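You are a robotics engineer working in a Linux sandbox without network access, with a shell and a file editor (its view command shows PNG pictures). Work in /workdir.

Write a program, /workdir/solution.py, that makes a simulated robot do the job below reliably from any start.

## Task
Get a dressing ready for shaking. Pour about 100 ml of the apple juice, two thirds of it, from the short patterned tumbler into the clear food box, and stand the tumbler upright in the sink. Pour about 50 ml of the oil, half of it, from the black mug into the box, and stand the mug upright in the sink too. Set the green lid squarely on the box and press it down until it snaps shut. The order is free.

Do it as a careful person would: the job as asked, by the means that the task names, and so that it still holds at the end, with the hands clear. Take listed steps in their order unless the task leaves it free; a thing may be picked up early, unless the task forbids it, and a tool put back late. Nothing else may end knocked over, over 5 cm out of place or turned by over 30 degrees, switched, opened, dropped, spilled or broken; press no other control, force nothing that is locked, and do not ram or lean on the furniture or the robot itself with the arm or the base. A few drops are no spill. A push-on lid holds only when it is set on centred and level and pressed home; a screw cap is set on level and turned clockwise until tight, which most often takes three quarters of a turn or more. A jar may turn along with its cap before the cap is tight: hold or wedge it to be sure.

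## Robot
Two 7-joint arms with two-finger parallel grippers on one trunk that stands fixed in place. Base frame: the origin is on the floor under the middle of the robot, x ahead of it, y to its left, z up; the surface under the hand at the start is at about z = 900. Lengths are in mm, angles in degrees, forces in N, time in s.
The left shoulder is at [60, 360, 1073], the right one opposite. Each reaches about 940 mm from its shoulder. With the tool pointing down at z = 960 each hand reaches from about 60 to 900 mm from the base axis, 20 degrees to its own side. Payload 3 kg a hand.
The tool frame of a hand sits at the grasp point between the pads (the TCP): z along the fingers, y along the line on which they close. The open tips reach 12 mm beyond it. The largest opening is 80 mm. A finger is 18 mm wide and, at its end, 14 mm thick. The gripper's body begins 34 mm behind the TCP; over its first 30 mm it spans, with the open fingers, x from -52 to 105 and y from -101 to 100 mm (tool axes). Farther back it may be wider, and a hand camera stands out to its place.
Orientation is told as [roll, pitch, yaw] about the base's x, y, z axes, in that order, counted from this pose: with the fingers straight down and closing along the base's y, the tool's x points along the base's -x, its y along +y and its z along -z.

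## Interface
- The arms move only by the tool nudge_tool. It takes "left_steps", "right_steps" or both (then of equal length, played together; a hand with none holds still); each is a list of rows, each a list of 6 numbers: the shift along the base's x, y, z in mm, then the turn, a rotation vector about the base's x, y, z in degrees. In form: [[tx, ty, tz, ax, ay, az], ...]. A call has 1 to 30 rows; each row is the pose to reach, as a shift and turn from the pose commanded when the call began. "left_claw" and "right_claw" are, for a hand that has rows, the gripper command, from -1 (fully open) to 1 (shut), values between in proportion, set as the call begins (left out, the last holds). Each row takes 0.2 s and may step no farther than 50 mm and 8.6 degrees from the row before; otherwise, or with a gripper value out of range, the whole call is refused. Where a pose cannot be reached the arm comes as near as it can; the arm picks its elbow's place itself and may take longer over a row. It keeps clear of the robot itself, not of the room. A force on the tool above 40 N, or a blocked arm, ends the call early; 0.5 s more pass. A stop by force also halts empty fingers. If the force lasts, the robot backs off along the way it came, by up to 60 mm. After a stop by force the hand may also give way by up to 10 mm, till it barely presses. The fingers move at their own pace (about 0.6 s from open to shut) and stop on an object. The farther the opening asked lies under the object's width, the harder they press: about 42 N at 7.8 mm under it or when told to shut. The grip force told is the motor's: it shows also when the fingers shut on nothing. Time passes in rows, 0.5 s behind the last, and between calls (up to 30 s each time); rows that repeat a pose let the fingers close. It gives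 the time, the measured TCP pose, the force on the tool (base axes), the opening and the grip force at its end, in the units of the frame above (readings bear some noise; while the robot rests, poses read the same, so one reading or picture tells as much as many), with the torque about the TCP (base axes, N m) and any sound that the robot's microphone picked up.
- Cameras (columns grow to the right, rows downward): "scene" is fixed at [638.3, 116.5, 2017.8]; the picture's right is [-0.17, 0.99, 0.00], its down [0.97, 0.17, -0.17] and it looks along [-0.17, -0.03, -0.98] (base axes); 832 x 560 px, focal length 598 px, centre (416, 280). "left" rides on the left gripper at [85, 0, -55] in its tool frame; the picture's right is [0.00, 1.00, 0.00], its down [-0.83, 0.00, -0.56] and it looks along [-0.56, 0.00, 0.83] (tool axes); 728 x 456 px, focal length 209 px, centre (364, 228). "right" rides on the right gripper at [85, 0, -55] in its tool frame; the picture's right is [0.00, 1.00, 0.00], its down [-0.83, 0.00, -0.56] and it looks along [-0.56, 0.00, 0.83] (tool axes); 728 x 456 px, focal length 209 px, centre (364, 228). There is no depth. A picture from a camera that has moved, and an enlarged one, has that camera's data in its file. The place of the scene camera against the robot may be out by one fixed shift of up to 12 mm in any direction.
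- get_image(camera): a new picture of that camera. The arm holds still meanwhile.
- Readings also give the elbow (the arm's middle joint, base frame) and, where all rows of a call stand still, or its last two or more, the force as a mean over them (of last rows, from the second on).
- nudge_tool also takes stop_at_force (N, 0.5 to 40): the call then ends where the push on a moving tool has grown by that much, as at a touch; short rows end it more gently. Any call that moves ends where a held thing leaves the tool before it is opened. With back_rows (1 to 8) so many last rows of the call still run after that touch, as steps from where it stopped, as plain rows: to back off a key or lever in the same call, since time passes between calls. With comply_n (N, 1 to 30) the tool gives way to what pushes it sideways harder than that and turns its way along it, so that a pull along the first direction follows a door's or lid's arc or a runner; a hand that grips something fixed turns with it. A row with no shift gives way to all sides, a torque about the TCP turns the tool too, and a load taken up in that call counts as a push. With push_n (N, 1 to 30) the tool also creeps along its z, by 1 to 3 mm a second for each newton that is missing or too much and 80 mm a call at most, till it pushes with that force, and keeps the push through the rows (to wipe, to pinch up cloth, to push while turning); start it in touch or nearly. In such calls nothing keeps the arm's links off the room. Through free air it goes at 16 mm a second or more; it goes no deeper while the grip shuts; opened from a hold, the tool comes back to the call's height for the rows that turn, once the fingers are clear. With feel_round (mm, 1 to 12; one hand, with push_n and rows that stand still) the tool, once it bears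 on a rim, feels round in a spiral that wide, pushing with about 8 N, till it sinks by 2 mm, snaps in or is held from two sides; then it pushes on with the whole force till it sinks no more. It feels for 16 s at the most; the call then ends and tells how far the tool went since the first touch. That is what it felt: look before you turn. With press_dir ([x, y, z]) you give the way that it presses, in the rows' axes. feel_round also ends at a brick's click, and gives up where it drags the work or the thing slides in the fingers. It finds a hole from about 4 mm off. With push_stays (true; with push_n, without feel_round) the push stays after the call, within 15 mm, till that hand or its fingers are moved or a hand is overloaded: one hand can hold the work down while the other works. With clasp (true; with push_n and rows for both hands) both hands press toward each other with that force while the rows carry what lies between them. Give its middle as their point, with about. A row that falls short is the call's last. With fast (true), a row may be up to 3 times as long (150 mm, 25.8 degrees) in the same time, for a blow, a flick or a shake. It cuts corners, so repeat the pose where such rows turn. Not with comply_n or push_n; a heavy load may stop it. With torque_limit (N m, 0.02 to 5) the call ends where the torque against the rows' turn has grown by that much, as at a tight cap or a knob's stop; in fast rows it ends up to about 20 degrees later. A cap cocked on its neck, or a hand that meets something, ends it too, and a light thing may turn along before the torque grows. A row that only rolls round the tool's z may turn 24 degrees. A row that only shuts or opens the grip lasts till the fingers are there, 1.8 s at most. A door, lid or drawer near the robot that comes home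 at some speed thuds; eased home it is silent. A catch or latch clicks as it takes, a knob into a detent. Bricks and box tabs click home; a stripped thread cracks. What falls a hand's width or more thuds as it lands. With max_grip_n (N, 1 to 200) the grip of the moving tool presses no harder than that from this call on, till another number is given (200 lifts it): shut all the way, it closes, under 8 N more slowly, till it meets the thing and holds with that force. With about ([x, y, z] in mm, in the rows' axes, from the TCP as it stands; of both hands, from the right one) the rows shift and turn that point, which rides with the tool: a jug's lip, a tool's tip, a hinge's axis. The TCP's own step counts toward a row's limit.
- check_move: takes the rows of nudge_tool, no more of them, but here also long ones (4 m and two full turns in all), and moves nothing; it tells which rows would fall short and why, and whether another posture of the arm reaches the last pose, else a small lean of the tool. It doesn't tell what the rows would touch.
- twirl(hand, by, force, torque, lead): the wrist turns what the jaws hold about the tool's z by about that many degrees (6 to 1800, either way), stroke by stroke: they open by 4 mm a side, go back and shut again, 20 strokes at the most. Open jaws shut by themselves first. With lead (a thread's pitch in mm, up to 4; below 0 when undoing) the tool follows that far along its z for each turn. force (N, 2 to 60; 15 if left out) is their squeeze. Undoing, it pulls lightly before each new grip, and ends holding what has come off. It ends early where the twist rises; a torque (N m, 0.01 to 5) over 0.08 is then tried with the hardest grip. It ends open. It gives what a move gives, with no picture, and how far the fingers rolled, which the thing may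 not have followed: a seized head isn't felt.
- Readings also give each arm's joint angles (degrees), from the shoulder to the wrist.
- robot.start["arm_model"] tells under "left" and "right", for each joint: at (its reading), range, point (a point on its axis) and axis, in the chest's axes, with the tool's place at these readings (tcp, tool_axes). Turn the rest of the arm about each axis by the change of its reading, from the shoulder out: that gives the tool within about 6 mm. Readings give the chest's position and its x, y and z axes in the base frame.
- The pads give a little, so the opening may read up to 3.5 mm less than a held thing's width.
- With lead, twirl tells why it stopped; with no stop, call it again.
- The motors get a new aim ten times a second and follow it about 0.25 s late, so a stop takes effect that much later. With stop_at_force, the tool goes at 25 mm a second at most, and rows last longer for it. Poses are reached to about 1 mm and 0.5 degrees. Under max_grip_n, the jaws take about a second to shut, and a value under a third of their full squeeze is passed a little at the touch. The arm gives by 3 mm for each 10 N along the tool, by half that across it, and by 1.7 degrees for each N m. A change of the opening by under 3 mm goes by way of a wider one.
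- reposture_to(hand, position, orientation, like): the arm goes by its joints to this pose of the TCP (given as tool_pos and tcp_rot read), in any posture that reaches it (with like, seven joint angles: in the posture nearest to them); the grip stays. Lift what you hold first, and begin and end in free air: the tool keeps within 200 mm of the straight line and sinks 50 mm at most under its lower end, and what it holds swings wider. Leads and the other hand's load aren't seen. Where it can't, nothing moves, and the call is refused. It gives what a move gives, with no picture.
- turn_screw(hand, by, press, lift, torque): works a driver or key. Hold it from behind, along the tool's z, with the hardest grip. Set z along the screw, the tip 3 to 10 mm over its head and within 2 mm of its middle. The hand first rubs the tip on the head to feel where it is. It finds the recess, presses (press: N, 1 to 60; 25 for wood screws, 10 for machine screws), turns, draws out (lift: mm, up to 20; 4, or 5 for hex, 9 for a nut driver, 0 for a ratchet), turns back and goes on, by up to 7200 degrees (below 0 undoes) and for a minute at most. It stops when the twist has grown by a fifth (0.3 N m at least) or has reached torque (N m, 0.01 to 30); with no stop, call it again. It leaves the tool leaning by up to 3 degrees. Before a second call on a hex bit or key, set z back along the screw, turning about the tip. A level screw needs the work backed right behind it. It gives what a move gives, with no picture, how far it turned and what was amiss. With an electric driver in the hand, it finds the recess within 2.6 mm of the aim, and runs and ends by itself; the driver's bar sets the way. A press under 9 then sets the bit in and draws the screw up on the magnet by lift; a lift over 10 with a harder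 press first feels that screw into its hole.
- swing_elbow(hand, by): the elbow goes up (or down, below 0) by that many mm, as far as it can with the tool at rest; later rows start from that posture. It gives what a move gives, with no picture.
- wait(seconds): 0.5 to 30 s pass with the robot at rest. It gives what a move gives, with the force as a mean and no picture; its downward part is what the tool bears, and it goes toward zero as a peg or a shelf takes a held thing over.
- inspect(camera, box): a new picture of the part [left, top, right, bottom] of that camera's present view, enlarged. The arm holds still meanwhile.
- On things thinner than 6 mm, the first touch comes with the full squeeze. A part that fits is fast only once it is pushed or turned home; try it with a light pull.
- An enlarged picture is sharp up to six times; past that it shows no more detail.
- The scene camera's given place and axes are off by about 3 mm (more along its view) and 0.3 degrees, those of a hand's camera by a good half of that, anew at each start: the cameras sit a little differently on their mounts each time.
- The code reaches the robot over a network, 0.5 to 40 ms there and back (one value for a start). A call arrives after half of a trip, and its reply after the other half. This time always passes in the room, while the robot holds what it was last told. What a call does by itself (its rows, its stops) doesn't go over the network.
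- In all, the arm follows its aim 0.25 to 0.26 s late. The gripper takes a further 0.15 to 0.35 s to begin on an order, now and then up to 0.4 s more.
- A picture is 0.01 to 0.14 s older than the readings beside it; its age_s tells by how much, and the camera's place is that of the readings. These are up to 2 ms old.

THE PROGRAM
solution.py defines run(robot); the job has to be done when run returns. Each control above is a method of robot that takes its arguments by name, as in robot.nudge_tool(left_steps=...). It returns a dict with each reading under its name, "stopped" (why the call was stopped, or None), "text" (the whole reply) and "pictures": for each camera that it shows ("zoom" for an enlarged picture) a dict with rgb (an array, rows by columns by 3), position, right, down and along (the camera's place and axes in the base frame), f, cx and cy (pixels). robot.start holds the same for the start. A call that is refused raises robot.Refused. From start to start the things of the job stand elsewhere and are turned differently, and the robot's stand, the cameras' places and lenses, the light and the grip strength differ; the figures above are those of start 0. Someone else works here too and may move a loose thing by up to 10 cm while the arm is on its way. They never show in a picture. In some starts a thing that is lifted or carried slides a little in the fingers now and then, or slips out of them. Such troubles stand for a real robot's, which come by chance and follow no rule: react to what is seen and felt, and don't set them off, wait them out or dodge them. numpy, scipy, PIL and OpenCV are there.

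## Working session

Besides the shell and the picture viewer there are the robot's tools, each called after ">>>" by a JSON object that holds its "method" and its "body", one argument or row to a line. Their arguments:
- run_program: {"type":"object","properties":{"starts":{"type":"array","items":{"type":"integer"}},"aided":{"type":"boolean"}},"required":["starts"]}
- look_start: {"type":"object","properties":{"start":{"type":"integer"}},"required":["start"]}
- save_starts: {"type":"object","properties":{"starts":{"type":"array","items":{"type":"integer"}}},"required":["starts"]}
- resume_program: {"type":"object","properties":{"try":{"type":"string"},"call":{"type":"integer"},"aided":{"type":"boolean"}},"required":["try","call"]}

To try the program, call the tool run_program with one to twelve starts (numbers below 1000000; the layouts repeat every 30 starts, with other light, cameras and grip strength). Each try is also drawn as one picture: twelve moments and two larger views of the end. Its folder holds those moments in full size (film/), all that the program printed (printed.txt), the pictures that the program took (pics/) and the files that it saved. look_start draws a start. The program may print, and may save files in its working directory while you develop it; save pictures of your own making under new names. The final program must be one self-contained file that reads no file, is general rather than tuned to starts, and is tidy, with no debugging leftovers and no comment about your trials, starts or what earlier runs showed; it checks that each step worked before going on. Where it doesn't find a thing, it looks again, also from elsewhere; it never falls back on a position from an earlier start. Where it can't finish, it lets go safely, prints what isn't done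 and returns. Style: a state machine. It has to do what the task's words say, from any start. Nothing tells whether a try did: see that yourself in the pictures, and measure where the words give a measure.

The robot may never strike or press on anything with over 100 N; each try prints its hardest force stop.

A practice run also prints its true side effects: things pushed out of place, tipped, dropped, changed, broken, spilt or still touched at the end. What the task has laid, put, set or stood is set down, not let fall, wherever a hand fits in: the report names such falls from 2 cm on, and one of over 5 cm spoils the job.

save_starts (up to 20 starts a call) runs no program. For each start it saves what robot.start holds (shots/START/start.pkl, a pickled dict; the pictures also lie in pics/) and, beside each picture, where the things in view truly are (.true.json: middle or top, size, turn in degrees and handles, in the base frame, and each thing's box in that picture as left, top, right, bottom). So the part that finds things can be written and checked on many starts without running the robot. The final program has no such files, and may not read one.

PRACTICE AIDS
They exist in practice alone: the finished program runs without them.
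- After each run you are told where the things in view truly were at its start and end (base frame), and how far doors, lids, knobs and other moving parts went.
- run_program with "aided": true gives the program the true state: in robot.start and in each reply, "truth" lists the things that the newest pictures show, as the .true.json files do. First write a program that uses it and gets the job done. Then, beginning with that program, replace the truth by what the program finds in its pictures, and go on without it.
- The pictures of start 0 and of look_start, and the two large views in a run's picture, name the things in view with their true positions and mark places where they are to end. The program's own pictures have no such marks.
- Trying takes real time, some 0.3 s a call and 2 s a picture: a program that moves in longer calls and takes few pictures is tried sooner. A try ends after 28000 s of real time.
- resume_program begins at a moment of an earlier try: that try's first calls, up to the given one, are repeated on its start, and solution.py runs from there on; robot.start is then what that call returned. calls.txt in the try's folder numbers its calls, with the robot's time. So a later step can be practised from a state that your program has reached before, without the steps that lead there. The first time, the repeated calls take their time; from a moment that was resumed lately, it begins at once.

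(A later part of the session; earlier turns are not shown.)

```bash
cd /workdir; cat src/d_job.py
```

```text
# ----------------------------------------------------------------------------------- the job

# Hand, pose, and the middle of the stretch of counter that its camera shows from there.
LOOKOUTS = [("right", (440, -280, 1240, 0, 0, 15), (480, -220)),
            ("left", (440, 400, 1240, 0, 0, 15), (550, 400)),
            ("left", (570, 90, 1240, 0, 0, 0), (720, -20))]
PARKED = {"left": (450, 430, 1220, 0, 0, 0), "right": (330, -640, 1280, 0, 0, 0)}
CAMERA_HEIGHT = {"tumbler": 1270, "mug": 1215, "box": 1215, "lid": 1170}
ROUND_ABOUT = np.array([(0, 0), (-90, 0), (0, 130), (0, -130), (90, 0)])
LID_SEATED = BOX_TOP + 22.0  # fingertips press the middle of a seated lid with the TCP under this height
TRIES = 4


class Job:
    """The state machine: each state is a method that returns the next state."""

    def __init__(self, robot):
        self.robot = robot
        self.arms = {name: Arm(robot, name) for name in PARKED}
        self.left, self.right = self.arms["left"], self.arms["right"]
        self.room = Room()
        self.leads = {}  # for each thing, the spots where it may be
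        self.waiting = [TUMBLER, MUG]
        self.cup = self.tipping = None
        self.hold = self.lid_pinch = None  # how the left hand holds a cup, and the right one the lid
        self.turnover = None  # set while an upside-down lid is being righted
        self.taken_from = None  # the pose at which the held thing was gripped
        self.tab = UP  # the way that the lid's tab pointed when it was last held
        self.corners = []  # of the lid on the box, yet to be nudged
        self.full = {}  # grams borne before any pouring
        self.poured = {TUMBLER: 0.0, MUG: 0.0}
        self.failures = 0
        self.failed_pours = []
        self.to_do = ["pour the juice", "stand the tumbler in the sink", "pour the oil",
                      "stand the mug in the sink", "snap the lid on"]

    def run(self):
        state = self.survey
        state = first_state(self)  # DEV
        while state:
            stage(self, state)  # DEV
            try:
                state = state()
            except (Trouble, self.robot.Refused) as trouble:
                print(f"{state.__name__}: {trouble}")
                state = self.after_trouble(state)
        print("Not done: " + ", ".join(self.to_do) if self.to_do else "All done.")

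    def tick_off(self, step):
        if step in self.to_do:
            self.to_do.remove(step)

    def park(self, arm):
        goal = np.array(PARKED[arm.name], float)
        if np.abs(arm.pose - goal).max() > 5 and not arm.reach(self.room, [goal]):
            arm.rise(goal[2])
            arm.unwind(goal[:3].tolist())

    # Looking

    def looks(self, name):
        return tumbler_looks(self.poured[TUMBLER]) if name == "tumbler" else LOOKS[name]

    def spot(self, view, name, centre, reach=125):
        """Where the picture shows the thing, on the counter or (a cup) in the sink; else None."""
        looks, room = self.looks(name), self.room
        for foot in (COUNTER, SINK_FLOOR) if name in ("tumbler", "mug") else (COUNTER,):
            for place, score in locate([view], looks, centre, reach, foot, count=2):
                seen(self, name, place, score, foot)  # DEV
                unmoved = name == "box" and distance(place.xy, room.places[name].xy) < 10
                possible = room.on_open_counter(place) if foot == COUNTER else room.foot(place) == foot
                if possible and score >= looks.sure * (0.75 if unmoved else 1):
                    return place
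        lid = sight_lid(view, centre) if name == "lid" else None
        return lid and lid.place

    def stands(self, view, name, within):
        """Whether the picture shows the thing where the room has it."""
        looks, place = self.looks(name), self.room.places[name]
        found, score = locate([view], looks, place.xy, 2 * within, self.room.foot(place))[0]
        seen(self, name, found, score, "stands")  # DEV
        return score >= 0.6 * looks.sure and distance(found.xy, place.xy) < within

    def find(self, arm, name):
        """Looks down on each lead, then round about. Returns a close picture of the thing."""
        for centre in [lead + shift for shift in ROUND_ABOUT for lead in self.leads[name]]:
            for _ in range(3):
                if not arm.reach(self.room, arm.camera_over(np.r_[centre, CAMERA_HEIGHT[name]]), opening=80):
                    break
                view = arm.picture(zoomed=True)
                place = self.spot(view, name, centre)
                if place is None:
                    break
                self.room.places[name], self.leads[name] = place, [place.xy]
                if distance(place.xy, centre) < 40:
                    return view
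                centre = place.xy
        raise Trouble(f"the {name} is nowhere to be seen")

    def survey(self):
        """Finds the fixtures, and leads for the loose things; a second time from other spots."""
        shift = np.array([(0, 0, 0), (-70, 50, 30), (50, -50, 30), (-40, -60, 60)][self.failures % 4])
        views = []
        for hand, pose, field in LOOKOUTS:
            arm = self.arms[hand]
            arm.move([shifted(np.array(pose, float), shift)], opening=80)
            views.append((arm.picture(), field + shift[:2]))
            if arm is self.right:
                self.park(arm)
        self.room = Room()
        for name in ("sink", "drainer", "box", "lid", "mug", "tumbler"):
            found = [(score, place) for view, field in views
                     for place, score in locate([view], self.looks(name), field, 280, count=3)
                     if score > 0.75 * LOOKS[name].sure and self.room.on_open_counter(place)]
            if not found:
                raise Trouble(f"the {name} is nowhere to be seen")
            found.sort(key=lambda pair: -pair[0])
            self.room.places[name] = found[0][1]
            self.leads[name] = [place.xy for _, place in found[:4]]
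            seen(self, name, found[0][1], found[0][0], COUNTER)  # DEV
        return self.next_thing

    def note_neighbours(self, view, centre):
        """Adds the bottles and glasses round the centre to the room, and corrects the drainer."""
        places = self.room.places
        for kind in ("bottle", "glass"):
            for place, score in reversed(locate([view], LOOKS[kind], centre, 190, count=3)):
                seen(self, kind, place, score, COUNTER)  # DEV
                if score >= LOOKS[kind].sure and distance(place.xy, centre) > 60:
                    known = [name for name in places
                             if name.startswith(kind) and distance(places[name].xy, place.xy) < 58]
                    places[known[0] if known else f"{kind} {len(places)}"] = place
        place, score = locate([view], LOOKS["drainer"], places["drainer"].xy, 70)[0]
        seen(self, "drainer", place, score, COUNTER)  # DEV
        if score >= LOOKS["drainer"].sure:
            places["drainer"] = place

    def find_handle(self, view):
        mug, arm = self.room.places["mug"], self.left
        evidence = handle_evidence(view, mug.xy)
        for shift in ROUND_ABOUT[1:] * 0.4:
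            angles = 1.5 * np.arange(len(evidence))
            mug.yaw = angles[np.argmax(evidence)]
            log("handle", mug.yaw, evidence.max() / evidence[np.abs(wrap(angles - mug.yaw)) > 30].max())  # DEV
            if evidence.max() > 1.5 * evidence[np.abs(wrap(angles - mug.yaw)) > 30].max():
                return
            if arm.reach(self.room, arm.camera_over(np.r_[mug.xy + shift, CAMERA_HEIGHT["mug"]])):
                evidence = evidence + handle_evidence(arm.picture(zoomed=True), mug.xy)
        raise Trouble("the mug's handle is not to be made out")

    def next_thing(self):
        self.failures, self.failed_pours = 0, []
        self.cup = self.waiting.pop(0) if self.waiting else None
        if self.cup:
            return self.take_cup
        if any(step.startswith("pour") for step in self.to_do):
            return self.finish
        return self.take_lid

    # The cups

    def take_cup(self):
        arm, room, cup = self.left, self.room, self.cup
        view = self.find(arm, cup.name)
        place = room.places[cup.name]
        if room.foot(place) == SINK_FLOOR and f"pour the {cup.liquid}" not in self.to_do:
            self.tick_off(f"stand the {cup.name} in the sink")
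            return self.next_thing
        if cup is MUG:
            self.find_handle(view)
        else:
            self.note_neighbours(arm.picture(), place.xy)
        hold = plan_pinch(arm, room, cup)
        grip = hold.standing(arm, place.xy, room.foot(place))
        for way in ([at_height(arm.pose, 1150), at_height(grip, 1150)], [shifted(grip, 50 * UP)]):
            arm.move(way, opening=24)
            if not self.stands(arm.picture(), cup.name, 12):
                raise Trouble(f"the {cup.name} is no longer where it was")
        if arm.feel(grip, 6):
            raise Trouble(f"the fingers met something on their way to the {cup.name}")
        arm.grip(0)
        self.hold, self.taken_from = hold, arm.pose
        if not self.holds_cup():
            raise Trouble(f"the fingers missed the {cup.name}'s wall")
        del room.places[cup.name]
        arm.move([shifted(arm.pose, 25 * UP)], speed=80)
        return self.aim if f"pour the {cup.liquid}" in self.to_do else self.stand_in_sink

    def aim(self):
        """Looks at the box afresh and brings the cup over it, ready to pour."""
        arm, room, hold = self.left, self.room, self.hold
        _, route = plan_pour(arm, room, hold, self.failed_pours)
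        for shift, z in [(0, 1068)] + [(0.7 * shift, 1125) for shift in ROUND_ABOUT]:
            xy = room.places["box"].xy + shift
            views = [hold.viewing(arm, xy, z, spin) for spin in range(0, 360, 30)]
            if arm.reach(room, views, hold.spheres(), then=route[-1], speed=150, spin=35):
                found = self.spot(arm.picture(), "box", xy)
                if found:
                    room.places["box"] = found
                    self.tipping, route = plan_pour(arm, room, hold, self.failed_pours)
                    arm.move(route, speed=150, spin=30)
                    return self.pour
        raise Trouble("the box is nowhere to be seen")

    def weigh_cup(self):
        grams = self.left.weigh(self.cup.weighing)
        if not self.holds_cup():
            raise Trouble(f"the {self.cup.name} has left the fingers")
        return grams

    def check_box(self):
        """The cup may hide the box by now, so only seeing it somewhere else counts."""
        box = self.room.places["box"]
        found, score = locate([self.left.picture()], LOOKS["box"], box.xy, 125)[0]
        seen(self, "box", found, score, "CHECK")  # DEV
        if score > 0.8 * LOOKS["box"].sure and distance(found.xy, box.xy) > 15:
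            raise Trouble("the box is no longer where it was")

    def pour(self):
        """Tips the cup farther each time, and weighs it in between."""
        arm, cup = self.left, self.cup
        if cup in self.full:
            self.poured[cup] = (self.full[cup] - self.weigh_cup()) / cup.density
        else:
            self.full[cup] = (self.weigh_cup() + self.weigh_cup()) / 2
        if not self.failures:
            self.check_box()
        tilt = cup.tilt - 9
        while self.poured[cup] < 0.93 * cup.dose:
            if tilt > 100:
                raise Trouble(f"no more {cup.liquid} comes out")
            tipping = np.r_[np.arange(30, tilt - 14, 6), np.linspace(tilt - 14, tilt, 5), np.full(20, tilt)]
            for tilts in (tipping, np.linspace(tilt, Pour.READY, 12)[1:]):
                stopped = arm.play(self.tipping.poses(arm, tilts))
                if stopped:
                    self.failed_pours.append(self.tipping)
                    raise Trouble(f"the pour was cut short: {stopped}")
            self.poured[cup] = (self.full[cup] - self.weigh_cup()) / cup.density
            log("POURED", cup.name, tilt, self.poured[cup], "full", self.full[cup])  # DEV
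            tilt += np.clip(0.92 * (cup.dose - self.poured[cup]) / cup.ml_per_degree, 1, 10)
        print(f"Poured {self.poured[cup]:.0f} ml of {cup.liquid}.")
        self.tick_off(f"pour the {cup.liquid}")
        return self.stand_in_sink

    def stand_in_sink(self):
        arm, room, cup = self.left, self.room, self.cup
        place, route = plan_set_down(arm, room, self.hold)
        arm.move([*route[:-1], shifted(route[-1], 30 * UP)], speed=150, spin=35)
        if not arm.feel(shifted(route[-1], -20 * UP), 3, speed=15):
            raise Trouble(f"the {cup.name} did not meet the sink's floor")
        log("floor", arm.pose[2] - route[-1][2])  # DEV
        self.let_go(arm)
        room.places[cup.name], self.leads[cup.name] = place, [place.xy]
        arm.rise(COUNTER + 110)
        if not self.stands(arm.picture(), cup.name, 25):
            return self.take_cup
        self.tick_off(f"stand the {cup.name} in the sink")
        return self.next_thing

    def let_go(self, arm):
        arm.grip(24)
        if self.lid_pinch:
            self.tab = axes_of(arm.pose) @ self.lid_pinch.held.axes[:, 0]
        self.hold = self.lid_pinch = None
        arm.rise(arm.pose[2] + 45)

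    # The lid

    def find_lid(self):
        """The lid's frame. Lying flat on the counter it rests on its tab, which raises that end."""
        view = self.find(self.right, "lid")
        lid = sight_lid(view, self.room.places["lid"].xy)
        if lid is None:
            raise Trouble("the lid's outline is not to be made out")
        seen(self, "lid", lid.place, lid.tilt, lid.origin[2])  # DEV
        flat = lid.tilt < 8 and lid.origin[2] < COUNTER + 24
        if lid.axes[:, 0] @ (UP if flat else self.tab) < 0:
            lid = lid.turned(180 * UP)
        return lid.place.frame(LID_ON_COUNTER).turned([0, -2.7, 0]) if flat else lid

    def take_lid(self):
        """Pinches the lid by its border or, if it is upside down, by its skirt."""
        arm, room = self.right, self.room
        self.park(self.left)
        lid = self.find_lid()
        if lid.tilt < 4 and np.linalg.norm(lid.origin - room.places["box"].point(z=BOX_TOP)) < 10:
            return self.press_lid
        upright = lid.tilt < 90
        pinch = plan_lid(arm, room, LID_PINCHES, lid)[0] if upright else plan_turnover(arm, room, lid)
        touch, out = pinch.taking(arm, lid), lid.axes[:, 2] * (1 if upright else -1)
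        arm.travel(room, shifted(touch, 60 * out), ignore=["lid"], opening=30)
        again = sight_lid(arm.picture(), lid.origin[:2])
        log("again", again and again.origin - lid.origin)  # DEV
        if again is None or distance(again.origin, lid.origin) > 10:
            raise Trouble("the lid is no longer where it was")
        arm.move([shifted(touch, 15 * out)], speed=100)
        if not arm.feel(shifted(touch, -10 * out), 2, speed=10) or (arm.pose - touch)[:3] @ out > 8:
            raise Trouble("the fingers did not meet the lid where they should")
        log("lid touch", (arm.pose - touch)[:3] @ out)  # DEV
        arm.move([shifted(arm.pose, -pinch.PRESS * out)])
        arm.grip(0)
        log("lid width", arm.width, pinch)  # DEV
        if not (7 < arm.width < 16 if upright else 1 < arm.width < 5):
            raise Trouble("the fingers missed the lid's edge")
        self.lid_pinch, self.turnover = (pinch, None) if upright else (None, pinch)
        self.taken_from = arm.pose
        del room.places["lid"]
        arm.move([shifted(arm.pose, 30 * UP)], speed=80)
        return self.lay_lid if upright else self.pass_lid

    def pass_lid(self):
        """Passes the lid, which is upside down, from the right hand to the left one."""
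        left, right, turnover = self.left, self.right, self.turnover
        right.travel(self.room, turnover.offering(right), turnover.spheres(), low=True, speed=130)
        right.picture()  # DEV
        left.travel(self.room, drawn_back(turnover.MEETING, 60), opening=60)
        left.picture()  # DEV
        if left.feel(turnover.MEETING, 3):
            raise Trouble("the left fingers met something on their way to the lid")
        left.picture()  # DEV
        left.grip(0)
        left.picture(); log("corner width", left.width, left.read("wrist_force"))  # DEV
        if not self.holds_corner():
            raise Trouble("the left fingers missed the lid")
        turnover.passed = True
        self.let_go(right)
        self.park(right)
        return self.right_lid

    def right_lid(self):
        """Rolls the lid over and lets it down on the counter, near where it lay."""
        arm, turnover = self.left, self.turnover
        arm.picture()  # DEV
        load = lid_spheres(turnover.in_left_hand(self.right))
        goals = turnover.laying(arm, self.leads["lid"][0])
        if not arm.reach(self.room, goals, load, ["counter"], short=30, speed=130):
            raise Trouble("no room to lay the lid down")
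        arm.picture()  # DEV
        arm.feel(shifted(arm.pose, -45 * UP), 1.5, speed=15)
        arm.picture(); log("laid", arm.pose)  # DEV
        arm.grip(80)
        arm.picture()  # DEV
        self.turnover = None
        toward = heading(bearing(axes_of(arm.pose)[:, 2]))
        self.leads["lid"] = [(arm.pose[:3] + 55 * toward)[:2]]
        arm.move([shifted(arm.pose, -40 * toward)], speed=40)
        arm.picture()  # DEV
        return self.take_lid

    def lay_lid(self):
        """Measures box and lid in one picture, and lays the lid on the rim."""
        arm, room, pinch = self.right, self.room, self.lid_pinch
        _, box = plan_lid(arm, room, [pinch])
        arm.travel(room, pinch.viewing(arm, box), pinch.spheres(), low=True, speed=130)
        view = arm.picture()
        found = self.spot(view, "box", box.xy)
        if found is None:
            return self.search_box
        room.places["box"] = found = Place(found.xy, box.yaw + wrap(found.yaw - box.yaw, 180))
        if distance(found.xy, box.xy) > 20 or abs(found.yaw - box.yaw) > 15:
            raise Trouble("the box is no longer where it was")
        tool = Frame.of(arm.measured())
        lid, share = fit_lid(view, tool @ pinch.held)
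        seen(self, "lid", lid.place, share, lid.tilt)  # DEV
        if share < 0.3:
            raise Trouble("the lid's outline is not to be made out")
        goal = pinch.laying(arm, found, tool.inverse() @ lid)
        goal[3] = arm.pose[3] + wrap(goal[3] - arm.pose[3])
        arm.move([at_height(goal, arm.pose[2]), shifted(goal, 15 * UP)], speed=100)
        if not arm.feel(shifted(goal, -16 * UP), 1.5, speed=10):
            raise Trouble("the lid did not meet the box")
        log("lid set", arm.pose[2] - goal[2])  # DEV
        self.corners = [(1, pinch.side), (-1, -pinch.side), (1, -pinch.side), (-1, pinch.side)]
        self.let_go(arm)
        arm.picture()  # DEV
        return self.seat_lid

    def search_box(self):
        """Looks for the box from higher up and from several sides, with the lid in the hand."""
        arm, box, pinch = self.right, self.room.places["box"], self.lid_pinch
        for shift in 0.7 * ROUND_ABOUT:
            goal = shifted(pinch.viewing(arm, box), np.r_[shift, 110])
            if arm.reach(self.room, [goal], pinch.spheres(), speed=130):
                self.room.places["box"] = self.spot(arm.picture(), "box", box.xy) or box
                if self.room.places["box"] is not box:
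                    raise Trouble("the box was hidden")
        raise Trouble("the box is nowhere to be seen")

    def seat_lid(self):
        """Nudges the overhanging corner inward, so that the far skirt drops over the rim."""
        arm, box = self.right, self.room.places["box"]
        outside, inside = nudge_poses(arm, box, *self.corners.pop(0), arm.pose[3])
        arm.move([shifted(outside, 45 * UP)], opening=0)
        if arm.feel(outside, 3):
            raise Trouble("the fingers met something beside the lid")
        arm.feel(inside, 5, speed=10)
        log("pushed", distance(arm.pose, inside), arm.heard_snap)  # DEV
        arm.move([outside, shifted(outside, 45 * UP)], speed=80)
        arm.picture()  # DEV
        return self.press_lid

    def press_lid(self):
        """Presses the middle of the lid till it snaps, harder if it lies seated but does not."""
        arm, box = self.right, self.room.places["box"]
        over = np.r_[box.xy, BOX_TOP + 38, arm.pose[3], 0, 0]
        arm.move([at_height(over, arm.pose[2]), over], speed=100, opening=0)
        for force in (14, 21, 28):
            if not arm.feel(at_height(over, BOX_TOP + 2), force, speed=7.5):
                self.corners = []
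                raise Trouble("there is no lid on the box")
            log("pressed", force, arm.pose[2], arm.heard_snap)  # DEV
            if arm.pose[2] > LID_SEATED:
                raise Trouble("the lid still rides on the rim")
            if arm.heard_snap:
                self.tick_off("snap the lid on")
                arm.rise(BOX_TOP + 60)
                arm.picture()  # DEV
                return self.finish
        raise Trouble("the lid does not snap")

    # Recovering and ending

    def holds_cup(self):
        return self.hold is not None and 2 < self.left.width < 10

    def holds_lid(self):
        return self.lid_pinch is not None and 7 < self.right.width < 16

    def holds_corner(self):
        return 8 < self.left.width < 28

    def after_trouble(self, state):
        self.left.picture(); self.right.picture()  # DEV
        self.failures += 1
        if state == self.finish:
            return None
        if state == self.survey:
            return self.survey if self.failures < TRIES else self.finish
        if self.failures > TRIES + 4:
            return self.finish
        if self.cup:
            return self.recover_cup
        return self.recover_turnover if self.turnover else self.recover_lid

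    def back_off(self, arm, name, was_held):
        """Opens the empty hand and raises it. What it has lost is sought under it first."""
        if was_held:
            self.leads[name] = [arm.pose[:2], *self.leads[name][:1]]
        self.let_go(arm)
        arm.rise(COUNTER + 200)

    def recover_cup(self):
        arm, cup = self.left, self.cup
        if not self.holds_cup():
            self.back_off(arm, cup.name, self.hold is not None)
            return self.take_cup if self.failures <= TRIES else self.next_thing
        upright = self.hold.righted(arm.pose)
        if np.abs(upright - arm.pose).max() > 10:
            arm.move([shifted(upright, 40 * UP)], speed=80, spin=25)
        if self.failures <= TRIES and f"pour the {cup.liquid}" in self.to_do:
            return self.aim
        if self.failures <= TRIES + 2:
            return self.stand_in_sink
        self.put_back(arm, self.hold)
        self.room.places[cup.name] = Place(arm.pose[:2])
        return self.next_thing

    def recover_lid(self):
        arm = self.right
        if self.holds_lid():
            arm.rise(BOX_TOP + 85)
            if self.failures <= TRIES:
                return self.lay_lid
            self.put_back(arm, self.lid_pinch)
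        if self.corners:
            arm.rise(BOX_TOP + 55)
            return self.seat_lid
        self.back_off(arm, "lid", self.lid_pinch is not None)
        return self.take_lid if self.failures <= TRIES else self.finish

    def recover_turnover(self):
        left, turnover = self.left, self.turnover
        if turnover.passed and self.holds_corner():
            if self.failures <= TRIES:
                left.rise(COUNTER + 200)
                return self.right_lid
            left.feel(at_height(left.pose, COUNTER), 2)
        self.leads["lid"].append(turnover.MEETING[:2])
        left.grip(80)
        left.move([drawn_back(left.pose, 70)], speed=80)
        self.park(left)
        if not turnover.passed:
            self.put_back(self.right, turnover)
        self.turnover = None
        return self.recover_lid

    def put_back(self, arm, hold):
        """Sets the held thing down where it was taken from; straight below if there is no way there."""
        arm.reach(self.room, [shifted(self.taken_from, 35 * UP)], hold.spheres(), speed=130)
        arm.feel(at_height(arm.pose, self.taken_from[2] - 15), 3, speed=15)
        self.let_go(arm)

    def finish(self):
        for arm in self.arms.values():
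            self.park(arm)
        return None


def run(robot):
    prepare(robot)  # DEV
    Job(robot).run()
```

```bash
cd /workdir; cat src/b_vision.py; cat src/dbg.py; cat dev/s.sh
```

```text
# ------------------------------------------------------------------------------------ vision

class View:
    """A picture split into layers of lightness and tint that hardly depend on the exposure."""

    def __init__(self, picture):
        self.position = np.array(picture["position"], float)
        self.basis = np.array([picture["right"], picture["down"], picture["along"]], float)
        self.focal, self.centre = picture["f"], np.array([picture["cx"], picture["cy"]]) - 0.5
        logs = np.log(picture["rgb"].astype(np.float32) + 10)
        cast = np.median(logs - logs[..., 1:2], (0, 1))
        red, green, blue = (logs - np.clip(cast, -0.12, 0.12)).transpose(2, 0, 1)
        light = (red + green + blue) / 3
        self.layers = {"light": light - np.median(light), "green": green - np.maximum(red, blue),
                       "yellow": np.minimum(red, green) - blue, "red": red - green}

    def project(self, points):
        seen = (points - self.position) @ self.basis.T
        return self.centre + self.focal * seen[..., :2] / np.maximum(seen[..., 2:], 1.0)

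    def pixel_size(self, point):
        return max((point - self.position) @ self.basis[2], 30.0) / self.focal

    def sample(self, layer, pixels, blur):
        """The layer at the pixels (rows by columns by 2); NaN outside the picture."""
        soft = cv2.GaussianBlur(self.layers[layer], (0, 0), max(blur, 0.6))
        pixels = np.clip(pixels, -9, 9000).astype(np.float32)
        return cv2.remap(soft, pixels[..., 0], pixels[..., 1], cv2.INTER_LINEAR, borderValue=np.nan)

    def plan(self, layer, centre, line, blur):
        """The layer as seen from straight above, on a level square grid about the centre."""
        grid = centre + np.stack(np.broadcast_arrays(line[:, None], line, 0.0), -1)
        return self.sample(layer, self.project(grid), blur / self.pixel_size(centre))


@dataclass
class Mark:
    """A level curve on a thing, along which a layer is high, steps down outward, or has a ridge."""
    kind: str
    layer: str
    height: float
    curve: list
    contrast: float  # typical; below 0 for the opposite
    weight: float = 1.0
    width: float = 1.0


@dataclass
class Looks:
    marks: list
    sure: float  # the score from which on it is believed
    yaws: tuple = (0.0,)


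def tumbler_looks(poured):
    level = 55 - poured / 3.5
    return Looks([Mark("high", "yellow", level, circle(28, 12), 0.15, 0.5),
                  Mark("high", "yellow", level, circle(12, 6), 0.15, 0.5),
                  Mark("step", "yellow", level, circle(35 - poured / 40), 0.08, width=2),
                  Mark("ridge", "light", 93, circle(40, 48), 0.04, width=2)], 0.40)


LOOKS = {
    "sink": Looks([Mark("step", "light", 2, outline(200, 240, 75, 72), 0.4, width=2),
                   Mark("step", "yellow", 2, outline(200, 240, 75, 72), 0.07, 0.5, 2)], 0.26, (-4, 0, 4)),
    "drainer": Looks([Mark("step", "light", 76, outline(170, 145, 20, 64), 0.4, width=2),
                      Mark("high", "light", 76, outline(165, 140, 16), 0.7, 0.5),
                      Mark("high", "light", 76, outline(185, 160, 30), -0.7, 0.5)], 0.2, (86, 90, 94)),
    "box": Looks([Mark("step", "light", 60, outline(81, 45, 26), 0.2),
                  Mark("ridge", "light", 61, outline(78.5, 42.5, 23.5), 0.1, width=4),
                  Mark("high", "light", 61, outline(72, 36, 20, 24), 0.4, 0.4),
                  Mark("high", "light", 61, outline(98, 62, 40, 24), -0.6, 0.4)], 0.36, range(0, 180, 6)),
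    "lid": Looks([Mark("step", "green", 13, outline(87, 50, 31), 0.15, width=2),
                  Mark("high", "green", 20, outline(70, 33, 20, 24), 0.25)], 0.46, range(0, 180, 10)),
    "mug": Looks([Mark("ridge", "light", 82, circle(38.5), 0.25, width=3),
                  Mark("step", "light", 81, circle(36.5), -0.4),
                  Mark("high", "light", 82, circle(31, 16), -0.5, 0.7)], 0.40),
    "tumbler": tumbler_looks(0.0),
    "glass": Looks([Mark("ridge", "green", 129, circle(41.5, 48), 0.02, width=3),
                    Mark("ridge", "light", 129, circle(41.5, 48), 0.1, 0.5, 3)], 0.21),
    "bottle": Looks([Mark("high", "red", 204, circle(8, 8), 0.3),
                     Mark("step", "red", 203, circle(13, 16), 0.2),
                     Mark("step", "red", 182, circle(14, 16), 0.2),
                     Mark("step", "red", 147, circle(17.5, 16), -0.2),
                     Mark("step", "light", 105, circle(29, 24), -0.3)], 0.235),
}


def strength(value):
    return np.nan_to_num(value / (1 + np.abs(value)))


def score_map(view, marks, foot, centre, cells, step, yaws):
    """How well the marks fit at each turn and each spot of a square grid about the centre."""
    scores = np.zeros((len(yaws), 2 * cells + 1, 2 * cells + 1), np.float32)
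    for mark in marks:
        points, normals = mark.curve
        middle = np.r_[centre, foot + mark.height]
        span = max(mark.width, 1.3 * step, min(1.2 * view.pixel_size(middle), 3.0))
        margin = int((np.linalg.norm(points, axis=1).max() + span) / step) + 2
        line = np.arange(-cells - margin, cells + margin + 1) * step
        plan = view.plan(mark.layer, middle, line, 0.4 * span) / mark.contrast

        def at(offset):
            row, column = margin + np.rint(offset / step).astype(int)
            return plan[row:row + 2 * cells + 1, column:column + 2 * cells + 1]

        for score, yaw in zip(scores, yaws):
            rotation = turn(yaw * UP)[:2, :2].T
            for point, out in zip(points @ rotation, span * normals @ rotation):
                if mark.kind == "high":
                    value = at(point)
                elif mark.kind == "step":
                    value = at(point - out) - at(point + out)
                else:
                    value = np.maximum(at(point) - np.maximum(at(point - out), at(point + out)), 0)
                score += strength(value) * (mark.weight / len(points))
    return scores / sum(mark.weight for mark in marks)


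def locate(views, looks, centre, reach, foot=COUNTER, count=1):
    """The best places of a thing within reach of the centre, each with its score."""

    def best(centre, reach, step, yaws, count=1):
        cells = int(np.ceil(reach / step))
        scores = np.mean([score_map(view, looks.marks, foot, centre, cells, step, yaws) for view in views], 0)
        line = np.arange(-cells, cells + 1) * step
        for _ in range(count):
            k, i, j = np.unravel_index(np.argmax(scores), scores.shape)
            yield Place(centre + np.array([line[i], line[j]]), yaws[k]), float(scores[k, i, j])
            scores[:, np.hypot(line[:, None] - line[i], line - line[j]) < 45] = -1

    coarse = float(np.clip(reach / 60, 2.0, 4.0))
    spread = np.linspace(-1, 1, 5) * np.diff(looks.yaws)[0] if len(looks.yaws) > 1 else np.zeros(1)
    found = [next(best(place.xy, 2 * coarse, 1.5, place.yaw + 0.7 * spread))
             for place, score in best(centre, reach, coarse, looks.yaws, count + 5) if score > -1]
    found.sort(key=lambda pair: -pair[1])
    return [next(best(place.xy, 2.5, 0.6, place.yaw + 0.2 * spread)) for place, _ in found[:count]]


def handle_evidence(view, xy):
    """For every 1.5 degrees round the mug, how strongly a bar points away from it."""
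    line = np.arange(-125, 125, 0.7)
    plan = view.plan("light", np.r_[xy, COUNTER + 68], line, 0.7)
    beside = np.nan_to_num(plan[:, np.abs(line) > 45])
    plan = np.nan_to_num(plan - np.median(beside, 1, keepdims=True))  # without the edges of sink and counter
    radii, angles = np.arange(45, 66, 1.4), np.radians(np.arange(0, 360, 1.5))[:, None]
    columns, rows = ((np.float32(radii * wave(angles)) + 125) / 0.7 for wave in (np.sin, np.cos))
    polar = cv2.remap(plan, columns, rows, cv2.INTER_LINEAR)
    across = np.abs(np.roll(polar, 1, 0) - np.roll(polar, -1, 0))
    along = 2 * np.abs(np.gradient(polar, axis=1))
    return gaussian_filter1d(strength((across - 2 * along) / 0.4).clip(0).mean(1), 3, mode="wrap")


def sight_lid(view, xy):
    """The frame of the lid near xy, however it lies, from its green silhouette; None if it is not there."""
    near = np.r_[xy, COUNTER + 35]
    size = view.pixel_size(near)
    green = cv2.GaussianBlur(view.layers["green"], (0, 0), 1.0)
    contours, _ = cv2.findContours(np.uint8(green > 0.13), cv2.RETR_EXTERNAL, cv2.CHAIN_APPROX_SIMPLE)
    patches = [contour[:, 0] for contour in contours if cv2.contourArea(contour) * size ** 2 > 3500]
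    points, normals = outline(86.0, 49.9, 30.7, 60)
    body = [np.c_[points - inset * normals, np.full(60, z)] for inset, z in ((0, -8.5), (0.2, 6.1), (3.4, 9.3))]
    flaps = [(x, y, z) for x in (-86, 86) for y in (-24.5, 24.5) for z in (0, -18)]
    body, ways = np.vstack([*body, flaps]), circle(1, 48)[1]
    for patch in sorted(patches, key=lambda patch: distance(patch.mean(0), view.project(near))):
        farthest = patch[np.argmax(patch @ ways.T, 0)]
        whole = np.all((farthest > 2) & (farthest < 2 * view.centre - 2), 1)
        reaches = np.sum(farthest * ways, 1)

        def misses(change, guess):
            pixels = view.project((guess @ Frame(change[:3], turn(change[3:]))).points(body))
            return ((pixels @ ways.T).max(0) - reaches)[whole] * size

        if whole.sum() > 20:
            guesses = [Frame(near, turn(yaw * UP) @ turn([roll, 0, 0]))
                       for yaw in (0, 45, 90, 135) for roll in (-145, -35, 35, 145)]
            fits = [(least_squares(misses, np.zeros(6), loss="cauchy", max_nfev=60, args=(guess,)), guess)
                    for guess in guesses]
            fit, guess = min(fits, key=lambda pair: pair[0].cost)
            lid = guess @ Frame(fit.x[:3], turn(fit.x[3:]))
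            if np.median(np.abs(fit.fun)) < 1.0 and COUNTER - 10 < lid.origin[2] < COUNTER + 110:
                return lid
    return None


def fit_lid(view, guess):
    """Fits the lid to its green outline. Returns its frame and the share of the outline that fits."""
    points, normals = outline(86.6, 49.8, 31, 140)
    off_tab = np.abs(points[:, 1]) > 21
    points, normals = points[off_tab], normals[off_tab]
    body = np.array([np.c_[points - inset * normals, np.full(len(points), z)]
                     for inset, z in ((0.0, -8.5), (0.2, 2.8), (4.4, 7.0))])
    index, size = np.arange(len(points)), view.pixel_size(guess.origin)

    def lid(change):
        return guess @ Frame(change[:3], turn(change[3:]))

    def misses(change):
        return np.sum((view.project(lid(change).points(body[level, index])) - edges) * out, 1)[clear] * size

    change = np.zeros(6)
    for search in (12.0, 8.0, 5.0, 3.0, 2.0):
        pixels = view.project(lid(change).points(body))
        tangent = view.project(lid(change).points(body[1] + np.cross(UP, np.c_[normals, 0 * index]))) - pixels[1]
        out = tangent[:, ::-1] * [-1, 1] / np.maximum(np.linalg.norm(tangent, axis=1), 1e-6)[:, None]
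        level = np.sum(pixels * out, -1).argmax(0)
        offsets = np.linspace(-1, 1, 49) * max(search / size, 3.0)
        lines = pixels[level, index][:, None] + offsets[:, None] * out[:, None]
        green = view.sample("green", lines, 1.0)
        edges = lines[index, np.nan_to_num(green[:, :-6] - green[:, 6:]).argmax(1) + 3]
        clear = (green[:, 0] - green[:, -1] > 0.1) & (green[:, -1] < 0.13)
        if clear.sum() < 30:
            return guess, 0.0
        scale = search / 3
        change = least_squares(lambda change: np.r_[scale * np.arctan(misses(change) / scale), 0.05 * change], change).x
    return lid(change), np.sum(np.abs(misses(change)) < 1.0) / len(points)


import pickle, sys
np.set_printoptions(precision=1, suppress=True, linewidth=200)
DEV = dict(n=0, T={}, tag='', f=open('log.txt', 'w'))
TN = {'tumbler':'patterned tumbler','mug':'mug','box':'food box','lid':'lid','sink':'sink bowl','bottle':'beer bottle','drainer':'dish drainer'}
def log(*a):
    print(*[round(float(x),2) if isinstance(x,(float,np.floating)) else x for x in a], file=DEV['f'], flush=True)
def note(arm, stopped):
    ex=[l for l in arm.reply['text'].split('\n') if not l.startswith(('left_','right_','chest','time','stopped in')) and 'joints allow' not in l and 'truth' not in l]
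    if ex or (stopped and 'changed by as much' not in stopped): log('  NOTE t',arm.reply['time'],ex,stopped and stopped[:90],arm.read('tool_pos'))
def stage(job, state):
    DEV['tag']=state.__name__; log('==',state.__name__,max(job.left.reply['time'],job.right.reply['time']))
def keep(arm, reply):
    DEV['n']+=1
    p=list(reply['pictures'].values())[0]
    pickle.dump(dict(p,truth=reply.get('truth',[]),reply={k:v for k,v in arm.reply.items() if k.startswith(('left','right','time'))}),open(f"{DEV['n']:02d}_{DEV['tag']}.pkl",'wb'))
    for x in reply.get('truth',[]):
        x=dict({'yaw':0},**x); c=np.array(x.get('centre',x.get('top')),float); n=x['name']; o=DEV['T'].get(n)
        if n=='tall glass': DEV.setdefault('G',[]).append(c); continue
        if o is not None and n not in ('lid','patterned tumbler','mug') and (np.linalg.norm(c-o['c'])>2 or abs(x['yaw']-o['yaw'])>2): log('   moved',n,o['c'],'->',c,x['yaw'],'tilt',x.get('tilt'))
        DEV['T'][n]=dict(x,c=c)
    T=DEV['T']
    if DEV['tag'] in('aim','pour','stand_in_sink') and arm.width<12:
        for n in ('patterned tumbler','mug'):
            if n in T and T[n]['c'][2]>960: log('   INHAND',n,(T[n]['c']-arm.measured()[:3])@axes_of(arm.measured()),'tilt',T[n]['tilt'])
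    if 'lid' in T and 'food box' in T and distance(T['lid']['c'],T['food box']['c'])<40:
        b,l=T['food box'],T['lid']; d=l['c']-b['c']; y=arm.pose[3]*0+l['yaw']+wrap(b['yaw']-l['yaw'],180)
        log('   LID-BOX',DEV['n'],'a %.1f v %.1f z %.1f'%(d@heading(y),d@heading(y+90),l['c'][2]),'dyaw',wrap(l['yaw']-b['yaw'],180),'tilt',l['tilt'],'lidyaw',l['yaw'])
def seen(job, name, place, score, foot):
    t=DEV['T'].get(TN.get(name)); e=''
    if name=='glass' and DEV.get('G'): e=min((place.xy-g[:2] for g in DEV['G']),key=np.linalg.norm)
    if t is not None:
        e=np.r_[place.xy-t['c'][:2]+(17*heading(t['yaw'])[:2] if name=='mug' else 0)]
        if name in('box','lid'): e=np.r_[e,wrap(place.yaw-t['yaw'],180)]
        if name=='mug': e=(e,t['yaw']%360)
        if name=='lid': e=(e,t['tilt'])
    log('   seen',DEV['n'],name,place.xy,float(place.yaw),'score',float(score),foot,'err',e)
def first_state(job):
    if 'lean' in MODE:
        job.waiting=[]; job.to_do=['snap the lid on']; A=np.array
        job.room.places={'sink':Place(A([721.,358])),'drainer':Place(A([798.,-227]),90),'box':Place(A([430.,-177.6]),38.1),'bottle 1':Place(A([676.,74])),'glass 1':Place(A([810.,75]))}
        job.leads={'lid':[A([435.,-168]),A([490.,-371])]}; job.tab=heading(38); job.failures=1
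        return job.take_lid
    if 'flip' in MODE:
        job.waiting=[]; job.to_do=['snap the lid on']; A=np.array
        job.room.places={'sink':Place(A([621.,408])),'drainer':Place(A([698.,-177]),90),'box':Place(A([329.,-173]),0),'bottle 1':Place(A([576.,124])),'glass 1':Place(A([710.,125]))}
        job.leads={'lid':[A([429.,-321])]}
        return (lambda: experiment(job)) if 'exp' in MODE else job.take_lid
    if 'lid' in MODE: job.waiting=[]; job.to_do=['snap the lid on']
    if 'dry' in MODE:
        def pour(): job.left.picture(); job.tick_off(f'pour the {job.cup.liquid}'); return job.stand_in_sink
        job.pour=pour
    return job.survey
def prepare(robot):
    if 'arm_model' not in robot.start: robot.start['arm_model']={'left': {'at': [6.71, -4.14, 3.94, 102.0, 0.33, 82.11, 10.54], 'range': [[-164.0, 164.0], [-99.0, 99.0], [-164.0, 164.0], [6.0, 174.0], [-164.0, 164.0], [-33.0, 179.0], [-209.0, 119.0]], 'point': [[60.0, 360.0, 0.0], [60.0, 360.0, 0.0], [37.3, 362.7, 315.2], [118.2, 347.5, 321.1], [503.1, 275.0, 350.3], [503.1, 275.0, 350.3], [589.7, 258.8, 243.3]], 'axis': [[0.0, 0.0, -1.0], [0.1168, 0.9932, 0.0], [0.0717, -0.0084, -0.9974], [0.1845, 0.9828, 0.005], [-0.9737, 0.1821, 0.1369], [0.1837, 0.983, -0.0008], [-0.0003, 0.0009, 1.0]], 'slides': [False, False, False, False, False, False, False], 'tcp': [589.7, 258.7, 143.3], 'tool_axes': [[-1.0, 0.0009, -0.0003], [0.0009, 1.0, -0.0009], [0.0003, -0.0009, -1.0]]}, 'right': {'at': [13.51, -10.04, 5.72, 107.25, 1.01, 82.74, 19.03], 'range': [[-164.0, 164.0], [-99.0, 99.0], [-164.0, 164.0], [6.0, 174.0], [-164.0, 164.0], [-33.0, 179.0], [-209.0, 119.0]], 'point': [[60.0, -360.0, 0.0], [60.0, -360.0, 0.0], [6.4, -372.9, 311.2], [83.1, -346.0, 325.5], [452.6, -217.1, 358.8], [452.6, -217.1, 358.8], [535.8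, -188.4, 251.8]], 'axis': [[0.0, 0.0, 1.0], [-0.2337, 0.9723, 0.0], [-0.1695, -0.0407, 0.9847], [-0.3279, 0.9445, -0.0174], [0.9378, 0.3233, -0.1264], [-0.3259, 0.9454, 0.0001], [0.0, 0.0001, -1.0]], 'slides': [False, False, False, False, False, False, False], 'tcp': [535.8, -188.4, 151.8], 'tool_axes': [[-1.0, 0.0002, 0.0], [0.0002, 1.0, 0.0001], [0.0, 0.0001, -1.0]]}}
def experiment(job):
    arm,room=job.right,job.room
    def rel(tag):
        arm.picture(); l=DEV['T']['lid']; m=arm.measured()
        log(tag,'t',arm.reply['time'],'inhand',(l['c']-m[:3])@axes_of(m),'tilt',l['tilt'],'w',arm.width,'f',float(arm.read('grip_force')),'z',m[2],arm.read('wrist_force'))
    job.take_lid(); rel('lifted')
    low=arm.pose
    for k in range(2):
        arm.weigh(3.0); rel('held')
    for k in range(5):
        arm.move([shifted(low,(40,-60,0))+[0,0,0,40,0,0]],speed=130); rel('out')
        arm.move([low],speed=130); rel('back')
    return None
#!/bin/bash
# short report of runs
for d in /workdir/runs/$1_start*; do echo "### $(basename $d)"; grep -E "${2:-POURED|LID-BOX|pressed|NOTE|moved|recover|floor}" $d/log.txt | grep -v "dish brush" | sed 's/stopped in row .. (right hand): the force on the tool changed by as much as was asked; the//' | cut -c1-${3:-170}; done
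```

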